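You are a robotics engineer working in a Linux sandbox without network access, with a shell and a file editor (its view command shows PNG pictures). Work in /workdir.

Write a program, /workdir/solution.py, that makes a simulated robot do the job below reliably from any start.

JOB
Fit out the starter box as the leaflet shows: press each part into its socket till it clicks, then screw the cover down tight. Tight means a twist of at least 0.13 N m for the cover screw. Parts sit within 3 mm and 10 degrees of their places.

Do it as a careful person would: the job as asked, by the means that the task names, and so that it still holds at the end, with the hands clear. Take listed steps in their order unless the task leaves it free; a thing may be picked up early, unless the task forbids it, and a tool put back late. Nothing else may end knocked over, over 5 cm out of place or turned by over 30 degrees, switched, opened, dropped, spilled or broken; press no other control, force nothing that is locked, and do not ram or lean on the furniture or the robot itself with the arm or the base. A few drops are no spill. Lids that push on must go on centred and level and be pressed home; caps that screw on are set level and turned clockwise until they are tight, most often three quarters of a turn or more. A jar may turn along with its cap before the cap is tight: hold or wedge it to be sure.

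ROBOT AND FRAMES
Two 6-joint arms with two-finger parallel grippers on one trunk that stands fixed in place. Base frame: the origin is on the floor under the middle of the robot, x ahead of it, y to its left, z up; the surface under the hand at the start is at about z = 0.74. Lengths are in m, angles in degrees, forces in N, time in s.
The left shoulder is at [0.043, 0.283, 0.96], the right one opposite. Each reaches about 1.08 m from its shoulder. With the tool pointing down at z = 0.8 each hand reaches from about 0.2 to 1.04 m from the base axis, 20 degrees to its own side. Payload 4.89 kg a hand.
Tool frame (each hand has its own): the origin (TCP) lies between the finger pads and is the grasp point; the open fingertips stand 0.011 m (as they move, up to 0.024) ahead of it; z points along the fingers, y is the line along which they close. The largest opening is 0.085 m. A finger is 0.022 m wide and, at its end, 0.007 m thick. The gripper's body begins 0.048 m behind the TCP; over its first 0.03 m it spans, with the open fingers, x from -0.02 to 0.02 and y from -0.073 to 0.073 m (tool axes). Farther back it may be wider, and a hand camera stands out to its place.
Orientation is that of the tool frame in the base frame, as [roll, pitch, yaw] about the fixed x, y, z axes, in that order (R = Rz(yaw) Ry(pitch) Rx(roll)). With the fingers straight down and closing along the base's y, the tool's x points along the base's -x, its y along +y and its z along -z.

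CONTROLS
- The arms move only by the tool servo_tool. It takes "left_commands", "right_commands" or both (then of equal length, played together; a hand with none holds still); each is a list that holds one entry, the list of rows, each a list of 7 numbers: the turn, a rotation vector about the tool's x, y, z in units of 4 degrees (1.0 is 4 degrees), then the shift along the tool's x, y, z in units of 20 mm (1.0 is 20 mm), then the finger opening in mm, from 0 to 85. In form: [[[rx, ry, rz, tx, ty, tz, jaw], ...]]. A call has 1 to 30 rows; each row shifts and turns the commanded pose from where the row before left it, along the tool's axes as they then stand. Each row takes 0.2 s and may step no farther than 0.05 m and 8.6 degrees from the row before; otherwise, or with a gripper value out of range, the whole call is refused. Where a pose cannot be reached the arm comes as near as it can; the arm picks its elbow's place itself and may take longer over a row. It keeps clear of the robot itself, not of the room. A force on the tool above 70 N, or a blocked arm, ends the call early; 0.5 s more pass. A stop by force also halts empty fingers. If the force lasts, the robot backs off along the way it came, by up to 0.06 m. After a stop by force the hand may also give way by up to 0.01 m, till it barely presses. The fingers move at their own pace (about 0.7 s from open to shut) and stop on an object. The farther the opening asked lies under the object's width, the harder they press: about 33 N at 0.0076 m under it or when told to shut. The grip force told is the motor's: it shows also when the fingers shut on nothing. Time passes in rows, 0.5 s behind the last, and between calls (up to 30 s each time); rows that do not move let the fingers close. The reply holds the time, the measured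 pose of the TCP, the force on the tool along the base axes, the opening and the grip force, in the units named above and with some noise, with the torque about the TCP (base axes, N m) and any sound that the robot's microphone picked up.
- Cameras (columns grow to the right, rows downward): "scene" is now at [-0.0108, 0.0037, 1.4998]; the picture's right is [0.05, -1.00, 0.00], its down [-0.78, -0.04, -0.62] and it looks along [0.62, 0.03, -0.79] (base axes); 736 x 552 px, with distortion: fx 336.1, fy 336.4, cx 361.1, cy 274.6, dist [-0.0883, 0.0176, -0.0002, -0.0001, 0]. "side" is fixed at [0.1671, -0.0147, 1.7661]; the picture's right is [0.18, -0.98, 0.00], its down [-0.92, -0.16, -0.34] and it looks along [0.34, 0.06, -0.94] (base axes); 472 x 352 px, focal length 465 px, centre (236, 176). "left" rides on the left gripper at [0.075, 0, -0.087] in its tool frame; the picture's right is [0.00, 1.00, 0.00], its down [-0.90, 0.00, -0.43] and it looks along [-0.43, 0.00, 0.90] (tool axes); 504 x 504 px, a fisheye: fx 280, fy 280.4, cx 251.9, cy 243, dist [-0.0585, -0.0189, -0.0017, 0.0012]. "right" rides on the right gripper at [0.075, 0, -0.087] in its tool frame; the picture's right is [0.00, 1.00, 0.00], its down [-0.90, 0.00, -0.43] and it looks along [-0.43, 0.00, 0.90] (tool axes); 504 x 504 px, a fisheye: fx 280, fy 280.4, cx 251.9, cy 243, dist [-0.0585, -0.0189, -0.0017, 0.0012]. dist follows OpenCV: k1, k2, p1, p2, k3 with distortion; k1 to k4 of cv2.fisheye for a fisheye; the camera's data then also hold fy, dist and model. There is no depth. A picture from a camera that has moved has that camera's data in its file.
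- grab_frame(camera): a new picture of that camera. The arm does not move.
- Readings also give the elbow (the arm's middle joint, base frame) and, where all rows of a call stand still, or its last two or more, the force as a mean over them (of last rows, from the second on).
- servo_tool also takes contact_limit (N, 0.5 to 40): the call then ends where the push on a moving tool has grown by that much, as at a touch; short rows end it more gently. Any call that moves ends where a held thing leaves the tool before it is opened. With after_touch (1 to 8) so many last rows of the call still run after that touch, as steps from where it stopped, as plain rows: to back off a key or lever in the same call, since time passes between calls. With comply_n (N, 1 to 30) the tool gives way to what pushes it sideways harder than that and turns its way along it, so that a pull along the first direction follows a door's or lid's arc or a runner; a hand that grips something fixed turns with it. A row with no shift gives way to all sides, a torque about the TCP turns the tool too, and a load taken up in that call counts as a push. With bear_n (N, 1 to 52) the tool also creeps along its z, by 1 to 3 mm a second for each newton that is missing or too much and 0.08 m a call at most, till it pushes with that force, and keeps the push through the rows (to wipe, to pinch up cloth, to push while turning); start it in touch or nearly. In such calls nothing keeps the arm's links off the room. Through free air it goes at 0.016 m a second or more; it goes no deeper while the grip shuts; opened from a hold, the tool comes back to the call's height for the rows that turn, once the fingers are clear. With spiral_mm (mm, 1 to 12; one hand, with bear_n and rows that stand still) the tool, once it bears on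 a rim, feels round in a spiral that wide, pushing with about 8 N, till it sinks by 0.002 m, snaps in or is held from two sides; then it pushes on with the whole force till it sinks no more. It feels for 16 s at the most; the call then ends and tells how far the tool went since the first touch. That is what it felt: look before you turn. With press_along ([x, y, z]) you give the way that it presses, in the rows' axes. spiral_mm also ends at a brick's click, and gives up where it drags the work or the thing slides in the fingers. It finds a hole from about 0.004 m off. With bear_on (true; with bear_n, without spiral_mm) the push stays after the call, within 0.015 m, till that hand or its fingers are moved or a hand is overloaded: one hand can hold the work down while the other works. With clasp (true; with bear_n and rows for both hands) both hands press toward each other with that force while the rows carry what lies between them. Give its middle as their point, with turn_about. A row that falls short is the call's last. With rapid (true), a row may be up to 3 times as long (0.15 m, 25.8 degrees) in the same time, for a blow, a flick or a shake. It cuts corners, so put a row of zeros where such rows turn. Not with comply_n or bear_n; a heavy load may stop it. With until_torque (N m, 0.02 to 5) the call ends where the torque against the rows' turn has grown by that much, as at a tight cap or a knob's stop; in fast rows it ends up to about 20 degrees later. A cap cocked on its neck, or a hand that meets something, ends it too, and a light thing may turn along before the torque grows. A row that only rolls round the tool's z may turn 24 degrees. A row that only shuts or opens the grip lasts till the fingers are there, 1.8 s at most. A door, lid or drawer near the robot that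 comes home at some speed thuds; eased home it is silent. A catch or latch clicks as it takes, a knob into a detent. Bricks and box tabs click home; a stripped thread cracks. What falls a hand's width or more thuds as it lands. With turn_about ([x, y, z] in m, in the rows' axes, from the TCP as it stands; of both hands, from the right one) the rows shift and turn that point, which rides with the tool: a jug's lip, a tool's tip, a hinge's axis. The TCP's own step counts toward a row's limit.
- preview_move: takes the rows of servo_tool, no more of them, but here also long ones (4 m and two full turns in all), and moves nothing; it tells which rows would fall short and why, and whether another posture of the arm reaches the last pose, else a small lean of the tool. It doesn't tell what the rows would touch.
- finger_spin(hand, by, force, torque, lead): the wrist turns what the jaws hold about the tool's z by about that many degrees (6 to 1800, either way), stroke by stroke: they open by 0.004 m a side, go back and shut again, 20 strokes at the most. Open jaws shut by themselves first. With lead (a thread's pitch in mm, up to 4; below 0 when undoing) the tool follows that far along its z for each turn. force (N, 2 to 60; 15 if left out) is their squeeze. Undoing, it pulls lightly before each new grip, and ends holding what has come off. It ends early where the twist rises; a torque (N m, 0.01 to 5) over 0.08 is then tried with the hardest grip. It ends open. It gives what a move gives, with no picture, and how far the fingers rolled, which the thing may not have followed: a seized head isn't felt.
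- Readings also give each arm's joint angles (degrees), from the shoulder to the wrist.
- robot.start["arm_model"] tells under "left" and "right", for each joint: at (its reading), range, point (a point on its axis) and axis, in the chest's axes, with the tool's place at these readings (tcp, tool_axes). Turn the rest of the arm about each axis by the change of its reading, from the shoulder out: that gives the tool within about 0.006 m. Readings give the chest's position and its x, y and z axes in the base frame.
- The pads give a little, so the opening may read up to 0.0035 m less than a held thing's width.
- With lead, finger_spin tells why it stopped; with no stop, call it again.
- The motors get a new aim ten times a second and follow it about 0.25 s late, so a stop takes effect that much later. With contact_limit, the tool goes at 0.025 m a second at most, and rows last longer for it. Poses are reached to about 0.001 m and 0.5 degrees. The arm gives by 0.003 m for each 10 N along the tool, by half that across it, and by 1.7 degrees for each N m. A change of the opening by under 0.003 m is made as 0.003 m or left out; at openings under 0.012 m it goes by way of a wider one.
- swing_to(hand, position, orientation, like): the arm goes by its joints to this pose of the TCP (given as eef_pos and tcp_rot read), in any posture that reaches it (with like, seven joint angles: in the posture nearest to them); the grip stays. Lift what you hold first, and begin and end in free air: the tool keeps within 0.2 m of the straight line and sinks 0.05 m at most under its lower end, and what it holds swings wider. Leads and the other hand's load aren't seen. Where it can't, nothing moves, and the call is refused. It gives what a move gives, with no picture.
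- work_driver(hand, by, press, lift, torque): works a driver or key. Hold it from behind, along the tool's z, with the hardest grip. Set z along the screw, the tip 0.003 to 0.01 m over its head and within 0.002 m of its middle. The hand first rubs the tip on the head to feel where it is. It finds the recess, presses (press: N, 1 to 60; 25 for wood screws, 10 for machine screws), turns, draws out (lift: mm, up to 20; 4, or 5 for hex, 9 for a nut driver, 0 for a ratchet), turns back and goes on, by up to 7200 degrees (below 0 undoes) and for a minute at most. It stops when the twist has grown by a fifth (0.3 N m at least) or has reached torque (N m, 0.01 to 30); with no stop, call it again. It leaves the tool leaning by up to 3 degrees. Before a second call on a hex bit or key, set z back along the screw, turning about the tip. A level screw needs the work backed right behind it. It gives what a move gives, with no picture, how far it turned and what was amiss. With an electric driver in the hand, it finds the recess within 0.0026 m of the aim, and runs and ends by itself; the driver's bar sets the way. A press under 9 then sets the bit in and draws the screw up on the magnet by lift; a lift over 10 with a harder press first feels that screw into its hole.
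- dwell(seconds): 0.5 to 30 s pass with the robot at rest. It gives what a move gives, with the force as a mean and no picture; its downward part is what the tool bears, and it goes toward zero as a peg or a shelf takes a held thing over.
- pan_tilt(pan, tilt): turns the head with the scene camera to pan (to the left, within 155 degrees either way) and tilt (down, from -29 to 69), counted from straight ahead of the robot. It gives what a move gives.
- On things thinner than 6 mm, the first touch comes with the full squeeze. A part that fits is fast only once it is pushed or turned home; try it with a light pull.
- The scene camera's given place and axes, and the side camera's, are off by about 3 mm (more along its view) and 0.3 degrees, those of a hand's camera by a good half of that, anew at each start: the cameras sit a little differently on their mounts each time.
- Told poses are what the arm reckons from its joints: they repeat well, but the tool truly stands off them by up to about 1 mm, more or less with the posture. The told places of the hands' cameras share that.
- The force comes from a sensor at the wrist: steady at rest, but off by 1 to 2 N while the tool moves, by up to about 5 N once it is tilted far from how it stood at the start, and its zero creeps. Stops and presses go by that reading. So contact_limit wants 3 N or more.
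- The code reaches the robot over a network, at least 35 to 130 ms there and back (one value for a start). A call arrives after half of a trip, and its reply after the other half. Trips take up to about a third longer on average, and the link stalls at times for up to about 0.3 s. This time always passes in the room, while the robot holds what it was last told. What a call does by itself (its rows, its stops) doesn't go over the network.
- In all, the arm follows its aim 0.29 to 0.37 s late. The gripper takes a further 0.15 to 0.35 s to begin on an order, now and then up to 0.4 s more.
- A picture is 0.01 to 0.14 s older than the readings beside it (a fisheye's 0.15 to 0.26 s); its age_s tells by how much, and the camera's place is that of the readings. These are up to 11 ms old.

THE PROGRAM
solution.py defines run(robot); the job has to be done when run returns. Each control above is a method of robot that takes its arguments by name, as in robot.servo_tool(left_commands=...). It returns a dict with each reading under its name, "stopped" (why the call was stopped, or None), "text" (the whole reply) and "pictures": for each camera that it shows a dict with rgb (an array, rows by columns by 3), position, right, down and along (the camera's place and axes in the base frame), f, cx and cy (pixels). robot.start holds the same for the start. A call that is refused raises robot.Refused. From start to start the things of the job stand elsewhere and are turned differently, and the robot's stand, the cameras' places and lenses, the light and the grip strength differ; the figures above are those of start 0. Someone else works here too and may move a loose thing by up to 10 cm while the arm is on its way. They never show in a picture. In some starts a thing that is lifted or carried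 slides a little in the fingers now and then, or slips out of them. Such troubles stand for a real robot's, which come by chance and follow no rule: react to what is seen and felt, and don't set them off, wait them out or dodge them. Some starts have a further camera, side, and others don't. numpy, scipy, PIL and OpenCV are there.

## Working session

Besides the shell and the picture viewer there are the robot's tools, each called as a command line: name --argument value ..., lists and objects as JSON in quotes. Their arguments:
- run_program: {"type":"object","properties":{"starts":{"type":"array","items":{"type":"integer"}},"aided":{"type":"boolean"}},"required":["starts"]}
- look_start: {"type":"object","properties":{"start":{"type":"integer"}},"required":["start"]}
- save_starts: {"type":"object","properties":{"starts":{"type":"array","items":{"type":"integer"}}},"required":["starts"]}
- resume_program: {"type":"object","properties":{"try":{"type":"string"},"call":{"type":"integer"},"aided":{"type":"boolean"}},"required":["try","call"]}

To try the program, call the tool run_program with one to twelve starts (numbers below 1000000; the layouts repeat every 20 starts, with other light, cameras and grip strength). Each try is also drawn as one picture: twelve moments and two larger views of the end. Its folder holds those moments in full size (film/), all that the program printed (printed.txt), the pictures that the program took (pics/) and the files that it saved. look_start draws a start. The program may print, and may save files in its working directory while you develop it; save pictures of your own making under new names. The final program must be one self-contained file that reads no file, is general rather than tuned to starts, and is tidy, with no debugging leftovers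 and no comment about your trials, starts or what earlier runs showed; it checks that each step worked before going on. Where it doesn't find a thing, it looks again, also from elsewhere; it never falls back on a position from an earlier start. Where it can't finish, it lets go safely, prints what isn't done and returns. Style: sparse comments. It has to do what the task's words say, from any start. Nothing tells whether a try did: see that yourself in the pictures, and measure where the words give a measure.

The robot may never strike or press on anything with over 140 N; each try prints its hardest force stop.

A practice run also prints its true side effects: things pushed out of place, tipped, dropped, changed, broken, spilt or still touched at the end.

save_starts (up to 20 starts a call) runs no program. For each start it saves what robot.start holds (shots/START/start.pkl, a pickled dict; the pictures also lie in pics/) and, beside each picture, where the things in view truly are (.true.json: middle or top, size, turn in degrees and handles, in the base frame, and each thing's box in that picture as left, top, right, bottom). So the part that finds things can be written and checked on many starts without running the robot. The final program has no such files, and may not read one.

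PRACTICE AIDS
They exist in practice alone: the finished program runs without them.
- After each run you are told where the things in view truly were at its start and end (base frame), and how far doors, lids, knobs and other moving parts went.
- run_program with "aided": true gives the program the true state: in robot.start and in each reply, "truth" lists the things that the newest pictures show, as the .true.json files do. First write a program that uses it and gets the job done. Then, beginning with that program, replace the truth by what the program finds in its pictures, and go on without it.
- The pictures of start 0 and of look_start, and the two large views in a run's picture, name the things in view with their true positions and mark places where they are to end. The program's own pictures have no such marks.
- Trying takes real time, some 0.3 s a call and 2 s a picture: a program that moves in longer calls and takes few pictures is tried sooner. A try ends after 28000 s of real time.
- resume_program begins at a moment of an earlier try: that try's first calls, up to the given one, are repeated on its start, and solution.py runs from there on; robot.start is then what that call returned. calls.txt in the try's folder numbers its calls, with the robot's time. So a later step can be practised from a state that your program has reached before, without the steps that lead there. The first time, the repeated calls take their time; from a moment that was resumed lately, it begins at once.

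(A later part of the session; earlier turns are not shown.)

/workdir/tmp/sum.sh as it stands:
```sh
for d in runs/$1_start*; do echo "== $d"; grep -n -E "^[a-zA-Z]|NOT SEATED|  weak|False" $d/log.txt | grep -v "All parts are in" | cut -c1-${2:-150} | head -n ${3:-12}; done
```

run_program --starts '[14,17,18,19,0]' --aided true

```text
start 14: the program ran to its end; ended at 2124 s after 728 calls; force stops 0; side effects: none; picture: runs/021_start14/film.png
truly, at the start (base frame, m): starter cover middle [0.62, 0.24, 0.798], turned 0.0 degrees; start capacitor middle [0.762, -0.251, 0.766], turned 4.0 degrees; air switch middle [0.609, -0.172, 0.771], turned 95.0 degrees; start relay middle [0.691, -0.382, 0.751], turned 2.0 degrees; surge module middle [0.764, -0.299, 0.756], turned 11.0 degrees; overload breaker middle [0.627, -0.381, 0.748], turned 110.0 degrees; red jumper middle [0.521, -0.345, 0.764], turned -113.0 degrees; yellow jumper middle [0.5, -0.307, 0.764], turned 179.0 degrees; green jumper middle [0.529, -0.21, 0.764], turned 169.0 degrees; cartridge fuse middle [0.62, -0.267, 0.768], turned 0.0 degrees; cartridge fuse middle [0.62, -0.321, 0.768], turned 0.0 degrees; cover screw middle [0.548, 0.142, 0.772], turned -90.0 degrees; cover screw middle [0.548, -0.16, 0.772], turned -90.0 degrees; starter base middle [0.595, -0.005, 0.793], turned -90.0 degrees; starter kit board middle [0.62, -0.005, 0.755], turned -90.0 degrees; starter box leaflet middle [0.897, -0.001, 0.873], turned -89.0 degrees
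truly, at the end (base frame, m): starter cover middle [0.595, -0.006, 0.812], turned 90.0 degrees; start capacitor middle [0.625, 0.059, 0.795], turned -110.0 degrees; air switch middle [0.619, 0.005, 0.784], turned -89.0 degrees; start relay middle [0.623, -0.043, 0.787], turned -90.0 degrees; surge module middle [0.625, -0.079, 0.79], turned 90.0 degrees; overload breaker middle [0.562, -0.082, 0.788], turned 90.0 degrees; red jumper middle [0.561, 0.005, 0.781], turned -90.0 degrees; yellow jumper middle [0.561, -0.023, 0.781], turned 90.0 degrees; green jumper middle [0.561, -0.051, 0.781], turned -90.0 degrees; cartridge fuse middle [0.551, 0.053, 0.78], turned 90.0 degrees; cartridge fuse middle [0.58, 0.053, 0.78], turned 90.0 degrees; cover screw middle [0.595, 0.093, 0.834], turned 12.0 degrees; cover screw middle [0.595, -0.103, 0.834], turned -110.0 degrees; crumpled work shirt middle [0.679, 0.482, 0.786], its own corners (two of the hem, then the upper outer ends) [[0.636, 0.384, 0.742], [0.654, 0.415, 0.741], [0.718, 0.385, 0.771], [0.704, 0.386, 0.744]], the middle of its top edge [0.7, 0.54, 0.819], 13% lying open
seated xxxxxxxxxxxxx

start 17: the program ran to its end; ended at 2246 s after 768 calls; force stops 0; side effects: none; picture: runs/021_start17/film.png
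truly, at the start (base frame, m): starter cover middle [0.62, 0.24, 0.798], turned 0.0 degrees; start capacitor middle [0.713, -0.024, 0.774], turned -113.0 degrees; air switch middle [0.606, -0.165, 0.771], turned -53.0 degrees; start relay middle [0.793, -0.31, 0.751], turned -150.0 degrees; surge module middle [0.668, -0.388, 0.749], turned 44.0 degrees; overload breaker middle [0.668, -0.148, 0.765], turned 170.0 degrees; red jumper middle [0.467, -0.341, 0.747], turned 121.0 degrees; yellow jumper middle [0.456, -0.116, 0.747], turned -169.0 degrees; green jumper middle [0.477, -0.225, 0.747], turned 32.0 degrees; cartridge fuse middle [0.62, -0.267, 0.768], turned 0.0 degrees; cartridge fuse middle [0.62, -0.321, 0.768], turned 0.0 degrees; cover screw middle [0.548, 0.142, 0.772], turned -90.0 degrees; cover screw middle [0.548, -0.16, 0.772], turned -90.0 degrees; starter base middle [0.595, -0.005, 0.793], turned -90.0 degrees; starter kit board middle [0.62, -0.005, 0.755], turned -90.0 degrees; shop towel middle [0.696, -0.532, 0.756], its own corners [[0.722, -0.554, 0.741], [0.756, -0.465, 0.772], [0.716, -0.425, 0.741], [0.598, -0.639, 0.741]], 27% lying open
truly, at the end (base frame, m): starter cover middle [0.594, -0.006, 0.812], turned 90.0 degrees; start capacitor middle [0.624, 0.058, 0.795], turned -90.0 degrees; air switch middle [0.619, 0.004, 0.784], turned -90.0 degrees; start relay middle [0.623, -0.044, 0.787], turned -90.0 degrees; surge module middle [0.625, -0.08, 0.79], turned 90.0 degrees; overload breaker middle [0.562, -0.083, 0.788], turned -89.0 degrees; red jumper middle [0.56, 0.004, 0.781], turned 90.0 degrees; yellow jumper middle [0.56, -0.024, 0.781], turned 90.0 degrees; green jumper middle [0.56, -0.052, 0.781], turned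 90.0 degrees; cartridge fuse middle [0.55, 0.052, 0.78], turned -90.0 degrees; cartridge fuse middle [0.579, 0.052, 0.78], turned 90.0 degrees; cover screw middle [0.594, 0.092, 0.834], turned -67.0 degrees; cover screw middle [0.595, -0.104, 0.834], turned 135.0 degrees; crumpled work shirt middle [0.679, 0.482, 0.786], its own corners (two of the hem, then the upper outer ends) [[0.636, 0.384, 0.742], [0.654, 0.415, 0.741], [0.718, 0.385, 0.771], [0.704, 0.386, 0.744]], the middle of its top edge [0.7, 0.54, 0.819], 13% lying open
seated xxxxxxxxxxxxx

start 18: the program ran to its end; ended at 2221 s after 743 calls; force stops 0; side effects: none; picture: runs/021_start18/film.png
truly, at the start (base frame, m): starter cover middle [0.561, 0.199, 0.798], turned 0.0 degrees; start capacitor middle [0.661, -0.154, 0.774], turned 138.0 degrees; air switch middle [0.667, -0.293, 0.771], turned 0.0 degrees; start relay middle [0.591, -0.45, 0.751], turned -74.0 degrees; surge module middle [0.734, -0.393, 0.749], turned -142.0 degrees; overload breaker middle [0.604, -0.215, 0.765], turned -178.0 degrees; red jumper middle [0.451, -0.267, 0.764], turned 171.0 degrees; yellow jumper middle [0.434, -0.116, 0.747], turned 107.0 degrees; green jumper middle [0.423, -0.199, 0.747], turned 7.0 degrees; cartridge fuse middle [0.57, -0.317, 0.768], turned 0.0 degrees; cartridge fuse middle [0.57, -0.371, 0.768], turned 0.0 degrees; cover screw middle [0.498, 0.092, 0.772], turned -90.0 degrees; cover screw middle [0.498, -0.21, 0.772], turned -90.0 degrees; starter base middle [0.545, -0.055, 0.793], turned -90.0 degrees; shop towel middle [0.646, -0.582, 0.756], its own corners [[0.672, -0.604, 0.741], [0.706, -0.515, 0.772], [0.666, -0.475, 0.741], [0.548, -0.689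, 0.741]], 27% lying open; starter kit board middle [0.57, -0.055, 0.755], turned -90.0 degrees
truly, at the end (base frame, m): starter cover middle [0.545, -0.055, 0.812], turned -90.0 degrees; start capacitor middle [0.575, 0.009, 0.795], turned -36.0 degrees; air switch middle [0.569, -0.045, 0.785], turned -91.0 degrees; start relay middle [0.573, -0.093, 0.787], turned -89.0 degrees; surge module middle [0.575, -0.129, 0.79], turned 91.0 degrees; overload breaker middle [0.512, -0.132, 0.788], turned 91.0 degrees; red jumper middle [0.511, -0.045, 0.781], turned 90.0 degrees; yellow jumper middle [0.511, -0.073, 0.781], turned 90.0 degrees; green jumper middle [0.511, -0.101, 0.781], turned -90.0 degrees; cartridge fuse middle [0.501, 0.003, 0.78], turned 90.0 degrees; cartridge fuse middle [0.53, 0.003, 0.78], turned -90.0 degrees; cover screw middle [0.545, 0.043, 0.834], turned 166.0 degrees; cover screw middle [0.545, -0.153, 0.834], turned -19.0 degrees; crumpled work shirt middle [0.629, 0.432, 0.786], its own corners (two of the hem, then the upper outer ends) [[0.586, 0.334, 0.742], [0.605, 0.365, 0.741], [0.668, 0.335, 0.771], [0.654, 0.336, 0.744]], the middle of its top edge [0.65, 0.49, 0.819], 13% lying open; shop towel middle [0.646, -0.582, 0.756], its own corners [[0.672, -0.604, 0.741], [0.706, -0.515, 0.772], [0.666, -0.475, 0.741], [0.548, -0.689, 0.741]], 27% lying open
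seated xxxxxxxxxxxxx

start 19: the program ran to its end; ended at 2436 s after 861 calls; force stops 0; side effects: none; picture: runs/021_start19/film.png
truly, at the start (base frame, m): starter cover middle [0.62, 0.39, 0.798], turned 0.0 degrees; start capacitor middle [0.718, 0.173, 0.774], turned 122.0 degrees; air switch middle [0.713, -0.109, 0.771], turned -71.0 degrees; start relay middle [0.723, -0.198, 0.768], turned -99.0 degrees; surge module middle [0.697, -0.028, 0.766], turned 73.0 degrees; overload breaker middle [0.648, -0.075, 0.765], turned -179.0 degrees; red jumper middle [0.49, 0.076, 0.756], turned 180.0 degrees; yellow jumper middle [0.459, -0.036, 0.747], turned -137.0 degrees; green jumper middle [0.474, 0.006, 0.752], turned -173.0 degrees; cartridge fuse middle [0.62, -0.117, 0.768], turned 0.0 degrees; cartridge fuse middle [0.62, -0.171, 0.768], turned 0.0 degrees; cover screw middle [0.548, 0.292, 0.772], turned -90.0 degrees; cover screw middle [0.548, -0.01, 0.772], turned -90.0 degrees; shop towel middle [0.696, -0.382, 0.756], its own corners [[0.722, -0.404, 0.741], [0.756, -0.315, 0.772], [0.716, -0.275, 0.741], [0.597, -0.489, 0.741]], 27% lying open; starter box leaflet middle [0.875, 0.207, 0.873], turned -95.0 degrees; crumpled work shirt middle [0.678, 0.632, 0.786], its own corners (two of the hem, then the upper outer ends) [[0.636, 0.534, 0.742], [0.654, 0.565, 0.741], [0.718, 0.535, 0.771], [0.704, 0.536, 0.744]], the middle of its top edge [0.7, 0.69, 0.819], 13% lying open
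truly, at the end (base frame, m): starter cover middle [0.595, 0.145, 0.812], turned -90.0 degrees; start capacitor middle [0.625, 0.209, 0.795], turned 2.0 degrees; air switch middle [0.618, 0.155, 0.783], turned -91.0 degrees; start relay middle [0.623, 0.107, 0.787], turned -90.0 degrees; surge module middle [0.625, 0.072, 0.79], turned -90.0 degrees; overload breaker middle [0.562, 0.068, 0.788], turned 90.0 degrees; red jumper middle [0.561, 0.155, 0.781], turned -90.0 degrees; yellow jumper middle [0.561, 0.127, 0.781], turned 90.0 degrees; green jumper middle [0.561, 0.099, 0.781], turned 90.0 degrees; cartridge fuse middle [0.551, 0.203, 0.78], turned 90.0 degrees; cartridge fuse middle [0.58, 0.203, 0.78], turned 90.0 degrees; cover screw middle [0.595, 0.243, 0.834], turned -149.0 degrees; cover screw middle [0.595, 0.047, 0.834], turned -78.0 degrees; shop towel middle [0.696, -0.382, 0.756], its own corners [[0.722, -0.404, 0.741], [0.756, -0.315, 0.772], [0.716, -0.275, 0.741], [0.597, -0.489, 0.741]], 27% lying open
seated xxxxxxxxxxxxx

start 0: the program ran to its end; ended at 2620 s after 935 calls; force stops 0; side effects: none; picture: runs/021_start0/film.png
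truly, at the start (base frame, m): starter cover middle [0.575, 0.332, 0.798], turned 4.0 degrees; start capacitor middle [0.633, -0.34, 0.757], turned 133.0 degrees; air switch middle [0.734, -0.24, 0.758], turned 168.0 degrees; start relay middle [0.677, -0.069, 0.768], turned 10.0 degrees; surge module middle [0.678, 0.002, 0.766], turned -91.0 degrees; overload breaker middle [0.708, -0.314, 0.748], turned 43.0 degrees; red jumper middle [0.514, -0.236, 0.764], turned 153.0 degrees; yellow jumper middle [0.411, -0.202, 0.747], turned -102.0 degrees; green jumper middle [0.458, -0.206, 0.764], turned 127.0 degrees; cartridge fuse middle [0.57, -0.217, 0.768], turned 0.0 degrees; cartridge fuse middle [0.57, -0.271, 0.768], turned 0.0 degrees; cover screw middle [0.498, 0.192, 0.772], turned -90.0 degrees; cover screw middle [0.498, -0.11, 0.772], turned -90.0 degrees; starter base middle [0.545, 0.045, 0.793], turned -90.0 degrees; starter kit board middle [0.57, 0.045, 0.755], turned -90.0 degrees; shop towel middle [0.646, -0.483, 0.756], its own corners [[0.672, -0.504, 0.741], [0.706, -0.416, 0.772], [0.666, -0.375, 0.741], [0.547, -0.589, 0.741]], 27% lying open
truly, at the end (base frame, m): starter cover middle [0.544, 0.045, 0.812], turned 90.0 degrees; start capacitor middle [0.575, 0.108, 0.795], turned -124.0 degrees; air switch middle [0.568, 0.055, 0.784], turned -90.0 degrees; start relay middle [0.573, 0.007, 0.787], turned -90.0 degrees; surge module middle [0.575, -0.029, 0.79], turned -90.0 degrees; overload breaker middle [0.512, -0.032, 0.788], turned 90.0 degrees; red jumper middle [0.511, 0.055, 0.781], turned 90.0 degrees; yellow jumper middle [0.511, 0.027, 0.781], turned 90.0 degrees; green jumper middle [0.511, -0.001, 0.781], turned 90.0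 degrees; cartridge fuse middle [0.501, 0.103, 0.78], turned -90.0 degrees; cartridge fuse middle [0.53, 0.103, 0.78], turned -90.0 degrees; cover screw middle [0.545, 0.143, 0.834], turned 33.0 degrees; cover screw middle [0.545, -0.053, 0.834], turned 38.0 degrees; crumpled work shirt middle [0.629, 0.532, 0.786], its own corners (two of the hem, then the upper outer ends) [[0.586, 0.433, 0.742], [0.605, 0.465, 0.741], [0.669, 0.435, 0.771], [0.655, 0.436, 0.744]], the middle of its top edge [0.65, 0.59, 0.819], 13% lying open; shop towel middle [0.646, -0.483, 0.756], its own corners [[0.672, -0.504, 0.741], [0.706, -0.416, 0.772], [0.666, -0.375, 0.741], [0.547, -0.589, 0.741]], 27% lying open
seated xxxxxxxxxxxxx
```

```bash
cd /workdir && bash tmp/sum.sh 021 200 12; for k in 14 0; do echo == $k; tail -32 runs/021_start$k/log.txt | cut -c1-220; done; grep -c -i crack runs/021*/log.txt
```

```text
== runs/021_start0
9:fuse: it slipped out of the fingers
24:fuse: it slipped out of the fingers
30:fuse: it slipped out of the fingers
36:fuse: it slipped out of the fingers
103:air switch: it slipped out of the fingers
154:surge module: it slipped out of the fingers
== runs/021_start14
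== runs/021_start17
24:  t395 #36 identify green jumper n4 False q0.01 ev0.00 none (1s)
== runs/021_start18
== runs/021_start19
96:capacitor: it slipped out of the fingers
98:  t1226 #107 identify capacitor n1 False q0.10 ev0.00 none (0s)
116:relay: it slipped out of the fingers
== 14
      t1461 r [ 29.3 -64.4  49.4] F[-0.2  1.   1.3] w36.0 | stopped in row 6 (right hand): it sank and bears again, or i | snap
  t1464 #125 install SEATED (1s)
  t1489 #129 follow_base [-0.7 -0.4  1. ] tilt 0.1 | [] (4s)
  t1489 #129 inspect  (16s)
  t1522 #133 identify cover n4 True q0.53 ev0.00 [ 25.5 245.1  72.1] up[-0. -0.  1.] err[ 0.2 -0.4 -0.4] tilt 0/0 (3s)
  t1522 #133 choose w18 merit 12.2 tilt 0>0 up[-0. -0.  1.] hold[ 0.   0.  -7.5] room 6.0 6.0 (0s)
  t1545 #134 grip left w18.0 (0s)
      t1563 l [ -0.4  -0.3 102.2] F[ 0.4  0.7 -2. ] w18.0 | stopped in row 3 (left hand): TOUCH; the commanded pose now  | 
  t1563 #134 bring_in high -0.7 (0s)
  t1566 #134 install  (0s)
  t1593 #138 identify cover n4 True q0.55 ev0.00 [-0.1 -0.8 85.6] up[-0.  0.  1.] err[ 0.3 -0.4 -1. ] tilt 0/0 (4s)
  t1625 #142 identify screw n4 True q0.53 ev0.00 [-46.7 147.1  23.3] up[-0.  0.  1.] err[ 0.3 -0.7  0.3] tilt 0/0 (1s)
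  t1625 #142 choose w21 merit 10.5 tilt 0>0 up[-0.  0.  1.] hold[ 0.  0. -9.] room 5.3 6.0 (1s)
  t1649 #143 grip left w22.1 (0s)
  t1662 #144 follow_base [-0.7 -0.4  1. ] tilt 0.1 | ['[ 21.3 137.6 179. ] up[-0.  0.  1.] err[ 0.4  0.  -0. ] tilt 0/1'] (0s)
      t1673 l [ -0.4  98.3 104.7] F[0.3 1.6 0.9] w22.1 | stopped in row 10 (left hand): TOUCH; the commanded pose now | 
  t1673 #144 bring_in high -0.6 (1s)
      t1679 l [  0.   98.3 104.6] F[0.3 1.5 0.4] w22.1 | stopped in row 6 (left hand): it sank and bears again, or is | 
      t1830 l [  0.   98.2 101.8] F[0.8 1.4 0.7] w32.4 | the twist at the wrist rose to the torque asked for | 
  t1858 #148 identify screw n4 True q0.55 ev-2.00 [-0.5 98.1 85.6] up[-0.  0.  1.] err[-0.4 -0.5  0.6] tilt 0/0 (1s)
  t1858 #148 install SEATED (2s)
  t1887 #152 identify screw n4 True q0.52 ev0.00 [ -47.5 -154.7   22.9] up[-0. -0.  1.] err[ 0.5 -0.5 -0.1] tilt 0/0 (1s)
  t1887 #152 choose w21 merit 10.3 tilt 0>0 up[ 0. -0.  1.] hold[ 0.  0. -9.] room 5.0 6.0 (0s)
  t1903 #153 grip right w22.1 (0s)
  t1908 #154 follow_base [-0.7 -0.4  1. ] tilt 0.1 | ['[  22.  -136.6  178.5] up[-0.  0.  1.] err[ 0.9 -0.1 -0.5] tilt 0/1'] (0s)
      t1919 r [ -0.7 -98.1 104.9] F[ 0.  -0.5  1.4] w22.1 | stopped in row 12 (right hand): TOUCH; the commanded pose no | 
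  t1919 #154 bring_in high -1.7 (1s)
      t1924 r [  0.2 -97.6 104.6] F[-1.1 -0.8  0.2] w22.1 | stopped in row 6 (right hand): it sank and bears again, or i | 
      t2087 r [ -0.7 -97.1 102.5] F[-0.9 -1.2 -1.6] w32.4 | the twist at the wrist rose to the torque asked for | 
  t2116 #158 identify screw n4 True q0.50 ev-2.00 [ -0.5 -98.   84.8] up[-0.  0.  1.] err[ 0.3 -0.6 -0.3] tilt 0/0 (1s)
  t2116 #158 install SEATED (2s)
All parts are in and the cover is screwed down.
== 0
      t1961 r [ 30.2 -74.8  67.1] F[-1.6  0.8  3.3] w36.0 | stopped in row 6 (right hand): it sank and bears again, or i | snap
  t1963 #184 install SEATED (1s)
  t1986 #188 follow_base [ 0.7 -0.7 -0.1] tilt 0.3 | [] (4s)
  t1986 #188 inspect  (16s)
  t2020 #192 identify cover n4 True q0.55 ev0.00 [ 31.5 286.7  70.9] up[-0. -0.  1.] err[ 0.1  0.4 -1.1] tilt 0/0 (3s)
  t2020 #192 choose w18 merit 12.1 tilt 0>0 up[-0. -0.  1.] hold[ 0.   0.  -7.5] room 6.0 6.0 (0s)
  t2037 #193 grip left w18.2 (0s)
      t2058 l [  0.5   0.1 101.8] F[ 0.9 -0.7 -2.2] w18.2 | stopped in row 3 (left hand): TOUCH; the commanded pose now  | 
  t2058 #193 bring_in high -0.6 (0s)
  t2061 #193 install  (0s)
  t2087 #197 identify cover n4 True q0.44 ev0.00 [-0.7  0.2 85.9] up[ 0. -0.  1.] err[ 0.5  1.1 -0. ] tilt 2/0 (4s)
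  t2117 #201 identify screw n4 True q0.56 ev0.00 [-45.7 146.8  22.4] up[-0.  0.  1.] err[ 0.2  0.4 -0. ] tilt 0/0 (1s)
  t2117 #201 choose w21 merit 10.2 tilt 0>0 up[-0.  0.  1.] hold[ 0.   0.  -7.5] room 4.2 4.9 (0s)
  t2132 #202 grip left w22.1 (0s)
  t2147 #203 follow_base [ 0.7 -0.7 -0.1] tilt 0.3 | ['[  0.1  52.8 182.3] up[-0.  0.  1.] err[ 0.2  0.4 -1.1] tilt 0/2'] (0s)
      t2157 l [  0.7  96.6 105.2] F[ 1.1 -0.7  1.1] w21.5 | stopped in row 13 (left hand): TOUCH; the commanded pose now | 
  t2157 #203 bring_in high -1.5 (1s)
      t2163 l [  0.4  97.2 104.6] F[ 2.4 -0.8  0.6] w21.5 | stopped in row 6 (left hand): it sank and bears again, or is | 
      t2322 l [ 1.2 97.  99.7] F[ 1.2 -0.2  0.2] w32.3 | the twist at the wrist rose to the torque asked for | 
  t2349 #207 identify screw n4 True q0.55 ev-2.00 [ 0.7 97.8 84.5] up[-0. -0.  1.] err[-0.3  0.4  0. ] tilt 0/0 (1s)
  t2349 #207 install SEATED (2s)
  t2378 #211 identify screw n4 True q0.57 ev0.00 [ -47.1 -154.9   22.8] up[ 0. -0.  1.] err[-0.6  0.7  0.4] tilt 0/0 (1s)
  t2378 #211 choose w21 merit 10.3 tilt 0>0 up[-0.  0.  1.] hold[ 0.  0. -9.] room 4.9 5.2 (0s)
  t2393 #212 grip right w21.5 (0s)
  t2407 #213 follow_base [ 0.7 -0.7 -0.1] tilt 0.3 | ['[ 22.2 -59.  179.4] up[-0. -0.  1.] err[-0.5  0.7 -0. ] tilt 0/1'] (0s)
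      t2417 r [  0.3 -97.7 110.2] F[-1.   0.9  0.4] w21.5 | stopped in row 10 (right hand): TOUCH; the commanded pose no | 
  t2417 #213 bring_in high 4.9 (0s)
      t2423 r [  0.2 -97.8 104.8] F[-0.7  1.3  1.4] w21.5 | stopped in row 6 (right hand): it sank and bears again, or i | 
      t2580 r [ -0.4 -98.6 100. ] F[-0.9  0.9  0.1] w32.3 | the twist at the wrist rose to the torque asked for | 
  t2612 #217 identify screw n4 True q0.53 ev-2.00 [ -0.5 -98.3  85.1] up[0. 0. 1.] err[-1.2  0.4  0.6] tilt 0/0 (1s)
  t2612 #217 install SEATED (2s)
All parts are in and the cover is screwed down.
runs/021_start0/log.txt:0
runs/021_start14/log.txt:0
runs/021_start17/log.txt:0
runs/021_start18/log.txt:0
runs/021_start19/log.txt:0
```

View /workdir/runs/021_start0/film.png

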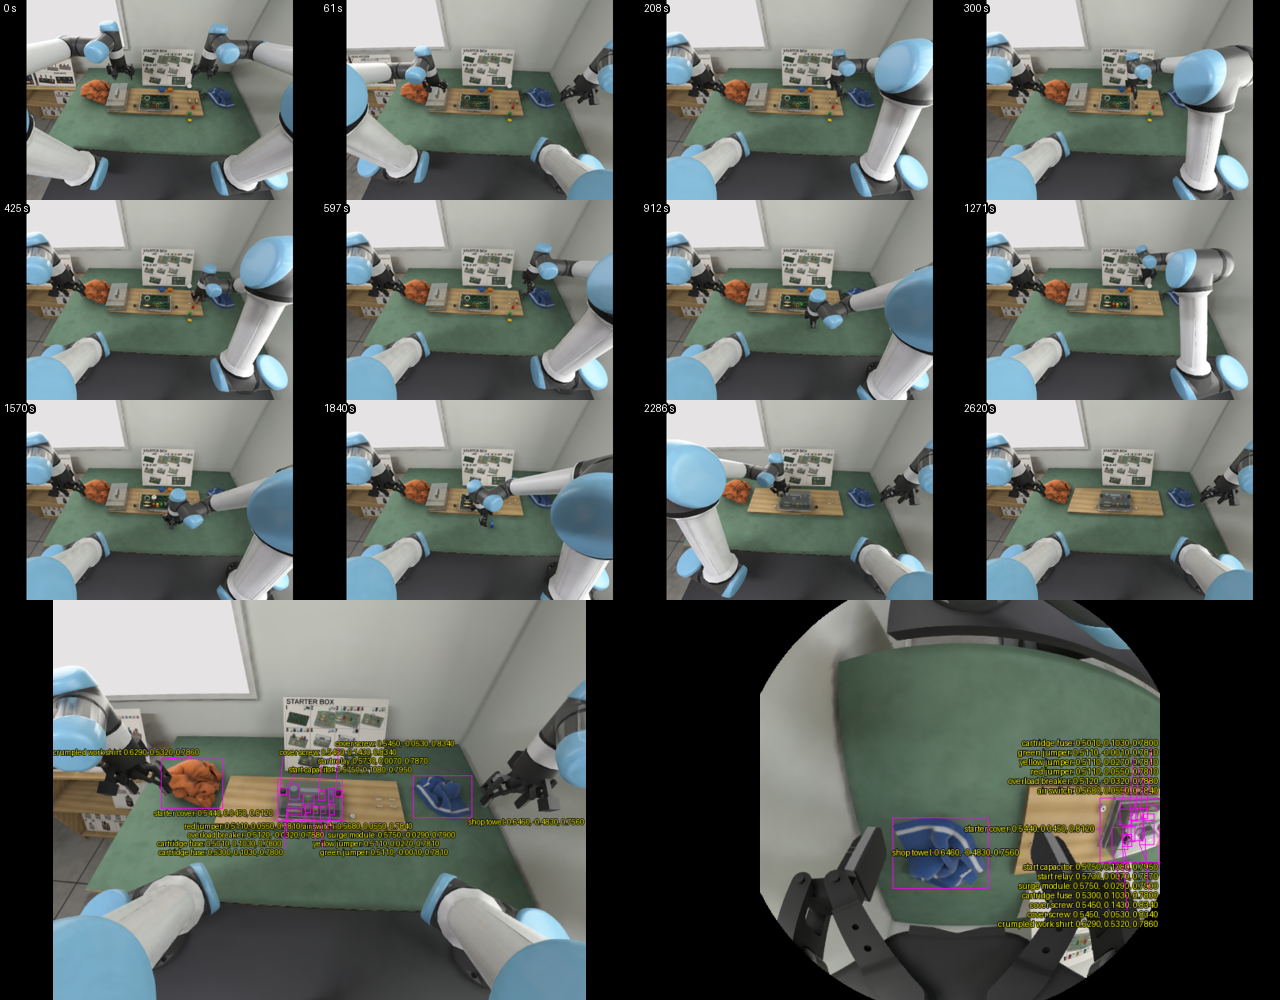

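View /workdir/start0/pics/000_scene.png

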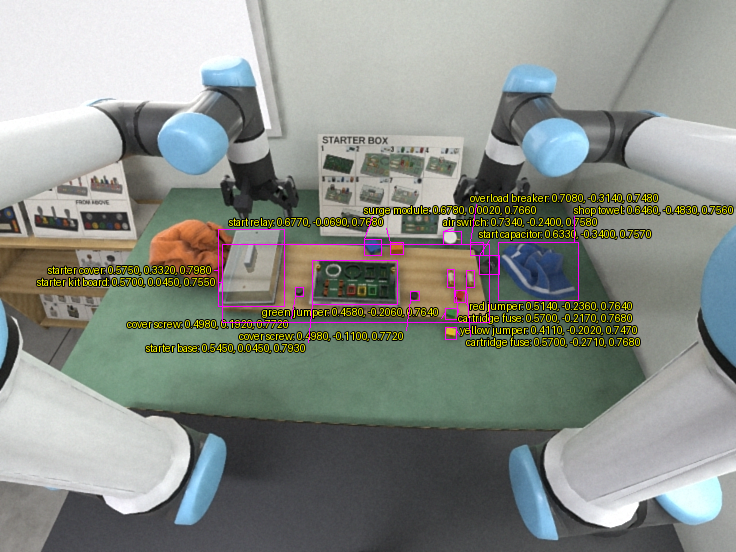

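```bash
cd /workdir && ls runs | head -30; ls runs/001*/pics | head -40; ls tmp | head -100; cat tmp/common.py
```

```text
002_start3
003_start2
004_start4
005_start3
006_start3
007_start2
008_start2
009_start2
010_start0
010_start1
010_start2
010_start3
010_start4
010_start5
010_start6
010_start7
010_start8
010_start9
011_start10
011_start11
011_start12
011_start13
011_start14
011_start15
011_start16
011_start17
011_start18
011_start19
012_start2
013_start0
a.png
b.png
both.sh
c.png
cal2.npy
cal2L.npy
cals.pkl
col.py
colours.pkl
common.py
e1.py
exp_head.py
f36.py
g0.png
g10.png
gt.py
gt0.pkl
gt10.pkl
holds.pkl
leaf0.png
leaf1.png
leaf2.png
leaf3.png
m0.png
m1.png
o1
o2
poses0.pkl
reg.py
rep.py
sub.py
sum.sh
t1.py
t10.py
t11.py
t12.py
t13.py
t14.py
t15.py
t16.py
t17.py
t18.py
t19.py
t2.py
t20.py
t21.py
t22.py
t23.py
t24.py
t25.py
t26.py
t27.py
t28.py
t29.py
t3.py
t30.py
t31.py
t32.py
t33.py
t34.py
t35.py
t36.py
t37.py
t38.py
t39.py
t4.py
t40.py
t41.py
t42.py
t5.py
t6.py
t7.py
t8.py
t9.py
v.py
import pickle,sys,time,os
exec(''.join(open('/workdir/src/'+f).read() for f in sorted(os.listdir('/workdir/src')) if f[0] in os.environ.get('MODS','abcd')))
np.set_printoptions(linewidth=200,suppress=True,precision=2)
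def load(k):
    A,L,S=pickle.load(open('/workdir/data/s%d.pkl'%k,'rb'))
    T={t['name']:t for p in A for t in p['truth']}
    O=np.array(T['starter base']['centre'])*1000;O[2]=757
    return A,L,S,T,O
def crop(shot,c,size,n,things=(),others=()):
    z=unit(c-shot.eye); x=unit(np.cross(z,Z+1e-3*X)); y=np.cross(z,x)
    u=(np.arange(n)-n/2+.5)*size/n
    im=np.clip(shot.colours(shot.project(c+u[None,:,None]*x+u[:,None,None]*y)),0,255).astype(np.uint8).copy()
    for t in things:
        P,_=visible_edges(t,shot,[o for o in others if o is not t])
        d=P-shot.eye; q=shot.eye+d*((c-shot.eye)@z/(d@z))[:,None]-c
        for a,b in zip(q@x,q@y): cv2.circle(im,(int((a/size*n+n/2-.5)*16),int((b/size*n+n/2-.5)*16)),12,(255,0,255),-1,cv2.LINE_AA,4)
    return im
def sheet(ims,cols,name='tmp/a.png'):
    ims=list(ims)
    while len(ims)%cols: ims.append(ims[0]*0)
    cv2.imwrite('/workdir/'+name,np.vstack([np.hstack(ims[i:i+cols]) for i in range(0,len(ims),cols)])[...,::-1])
def label(im,s):
    return cv2.putText(np.ascontiguousarray(im),str(s),(3,14),0,0.45,(0,255,255),1)ls: cannot access 'runs/001*/pics': No such file or directory
```

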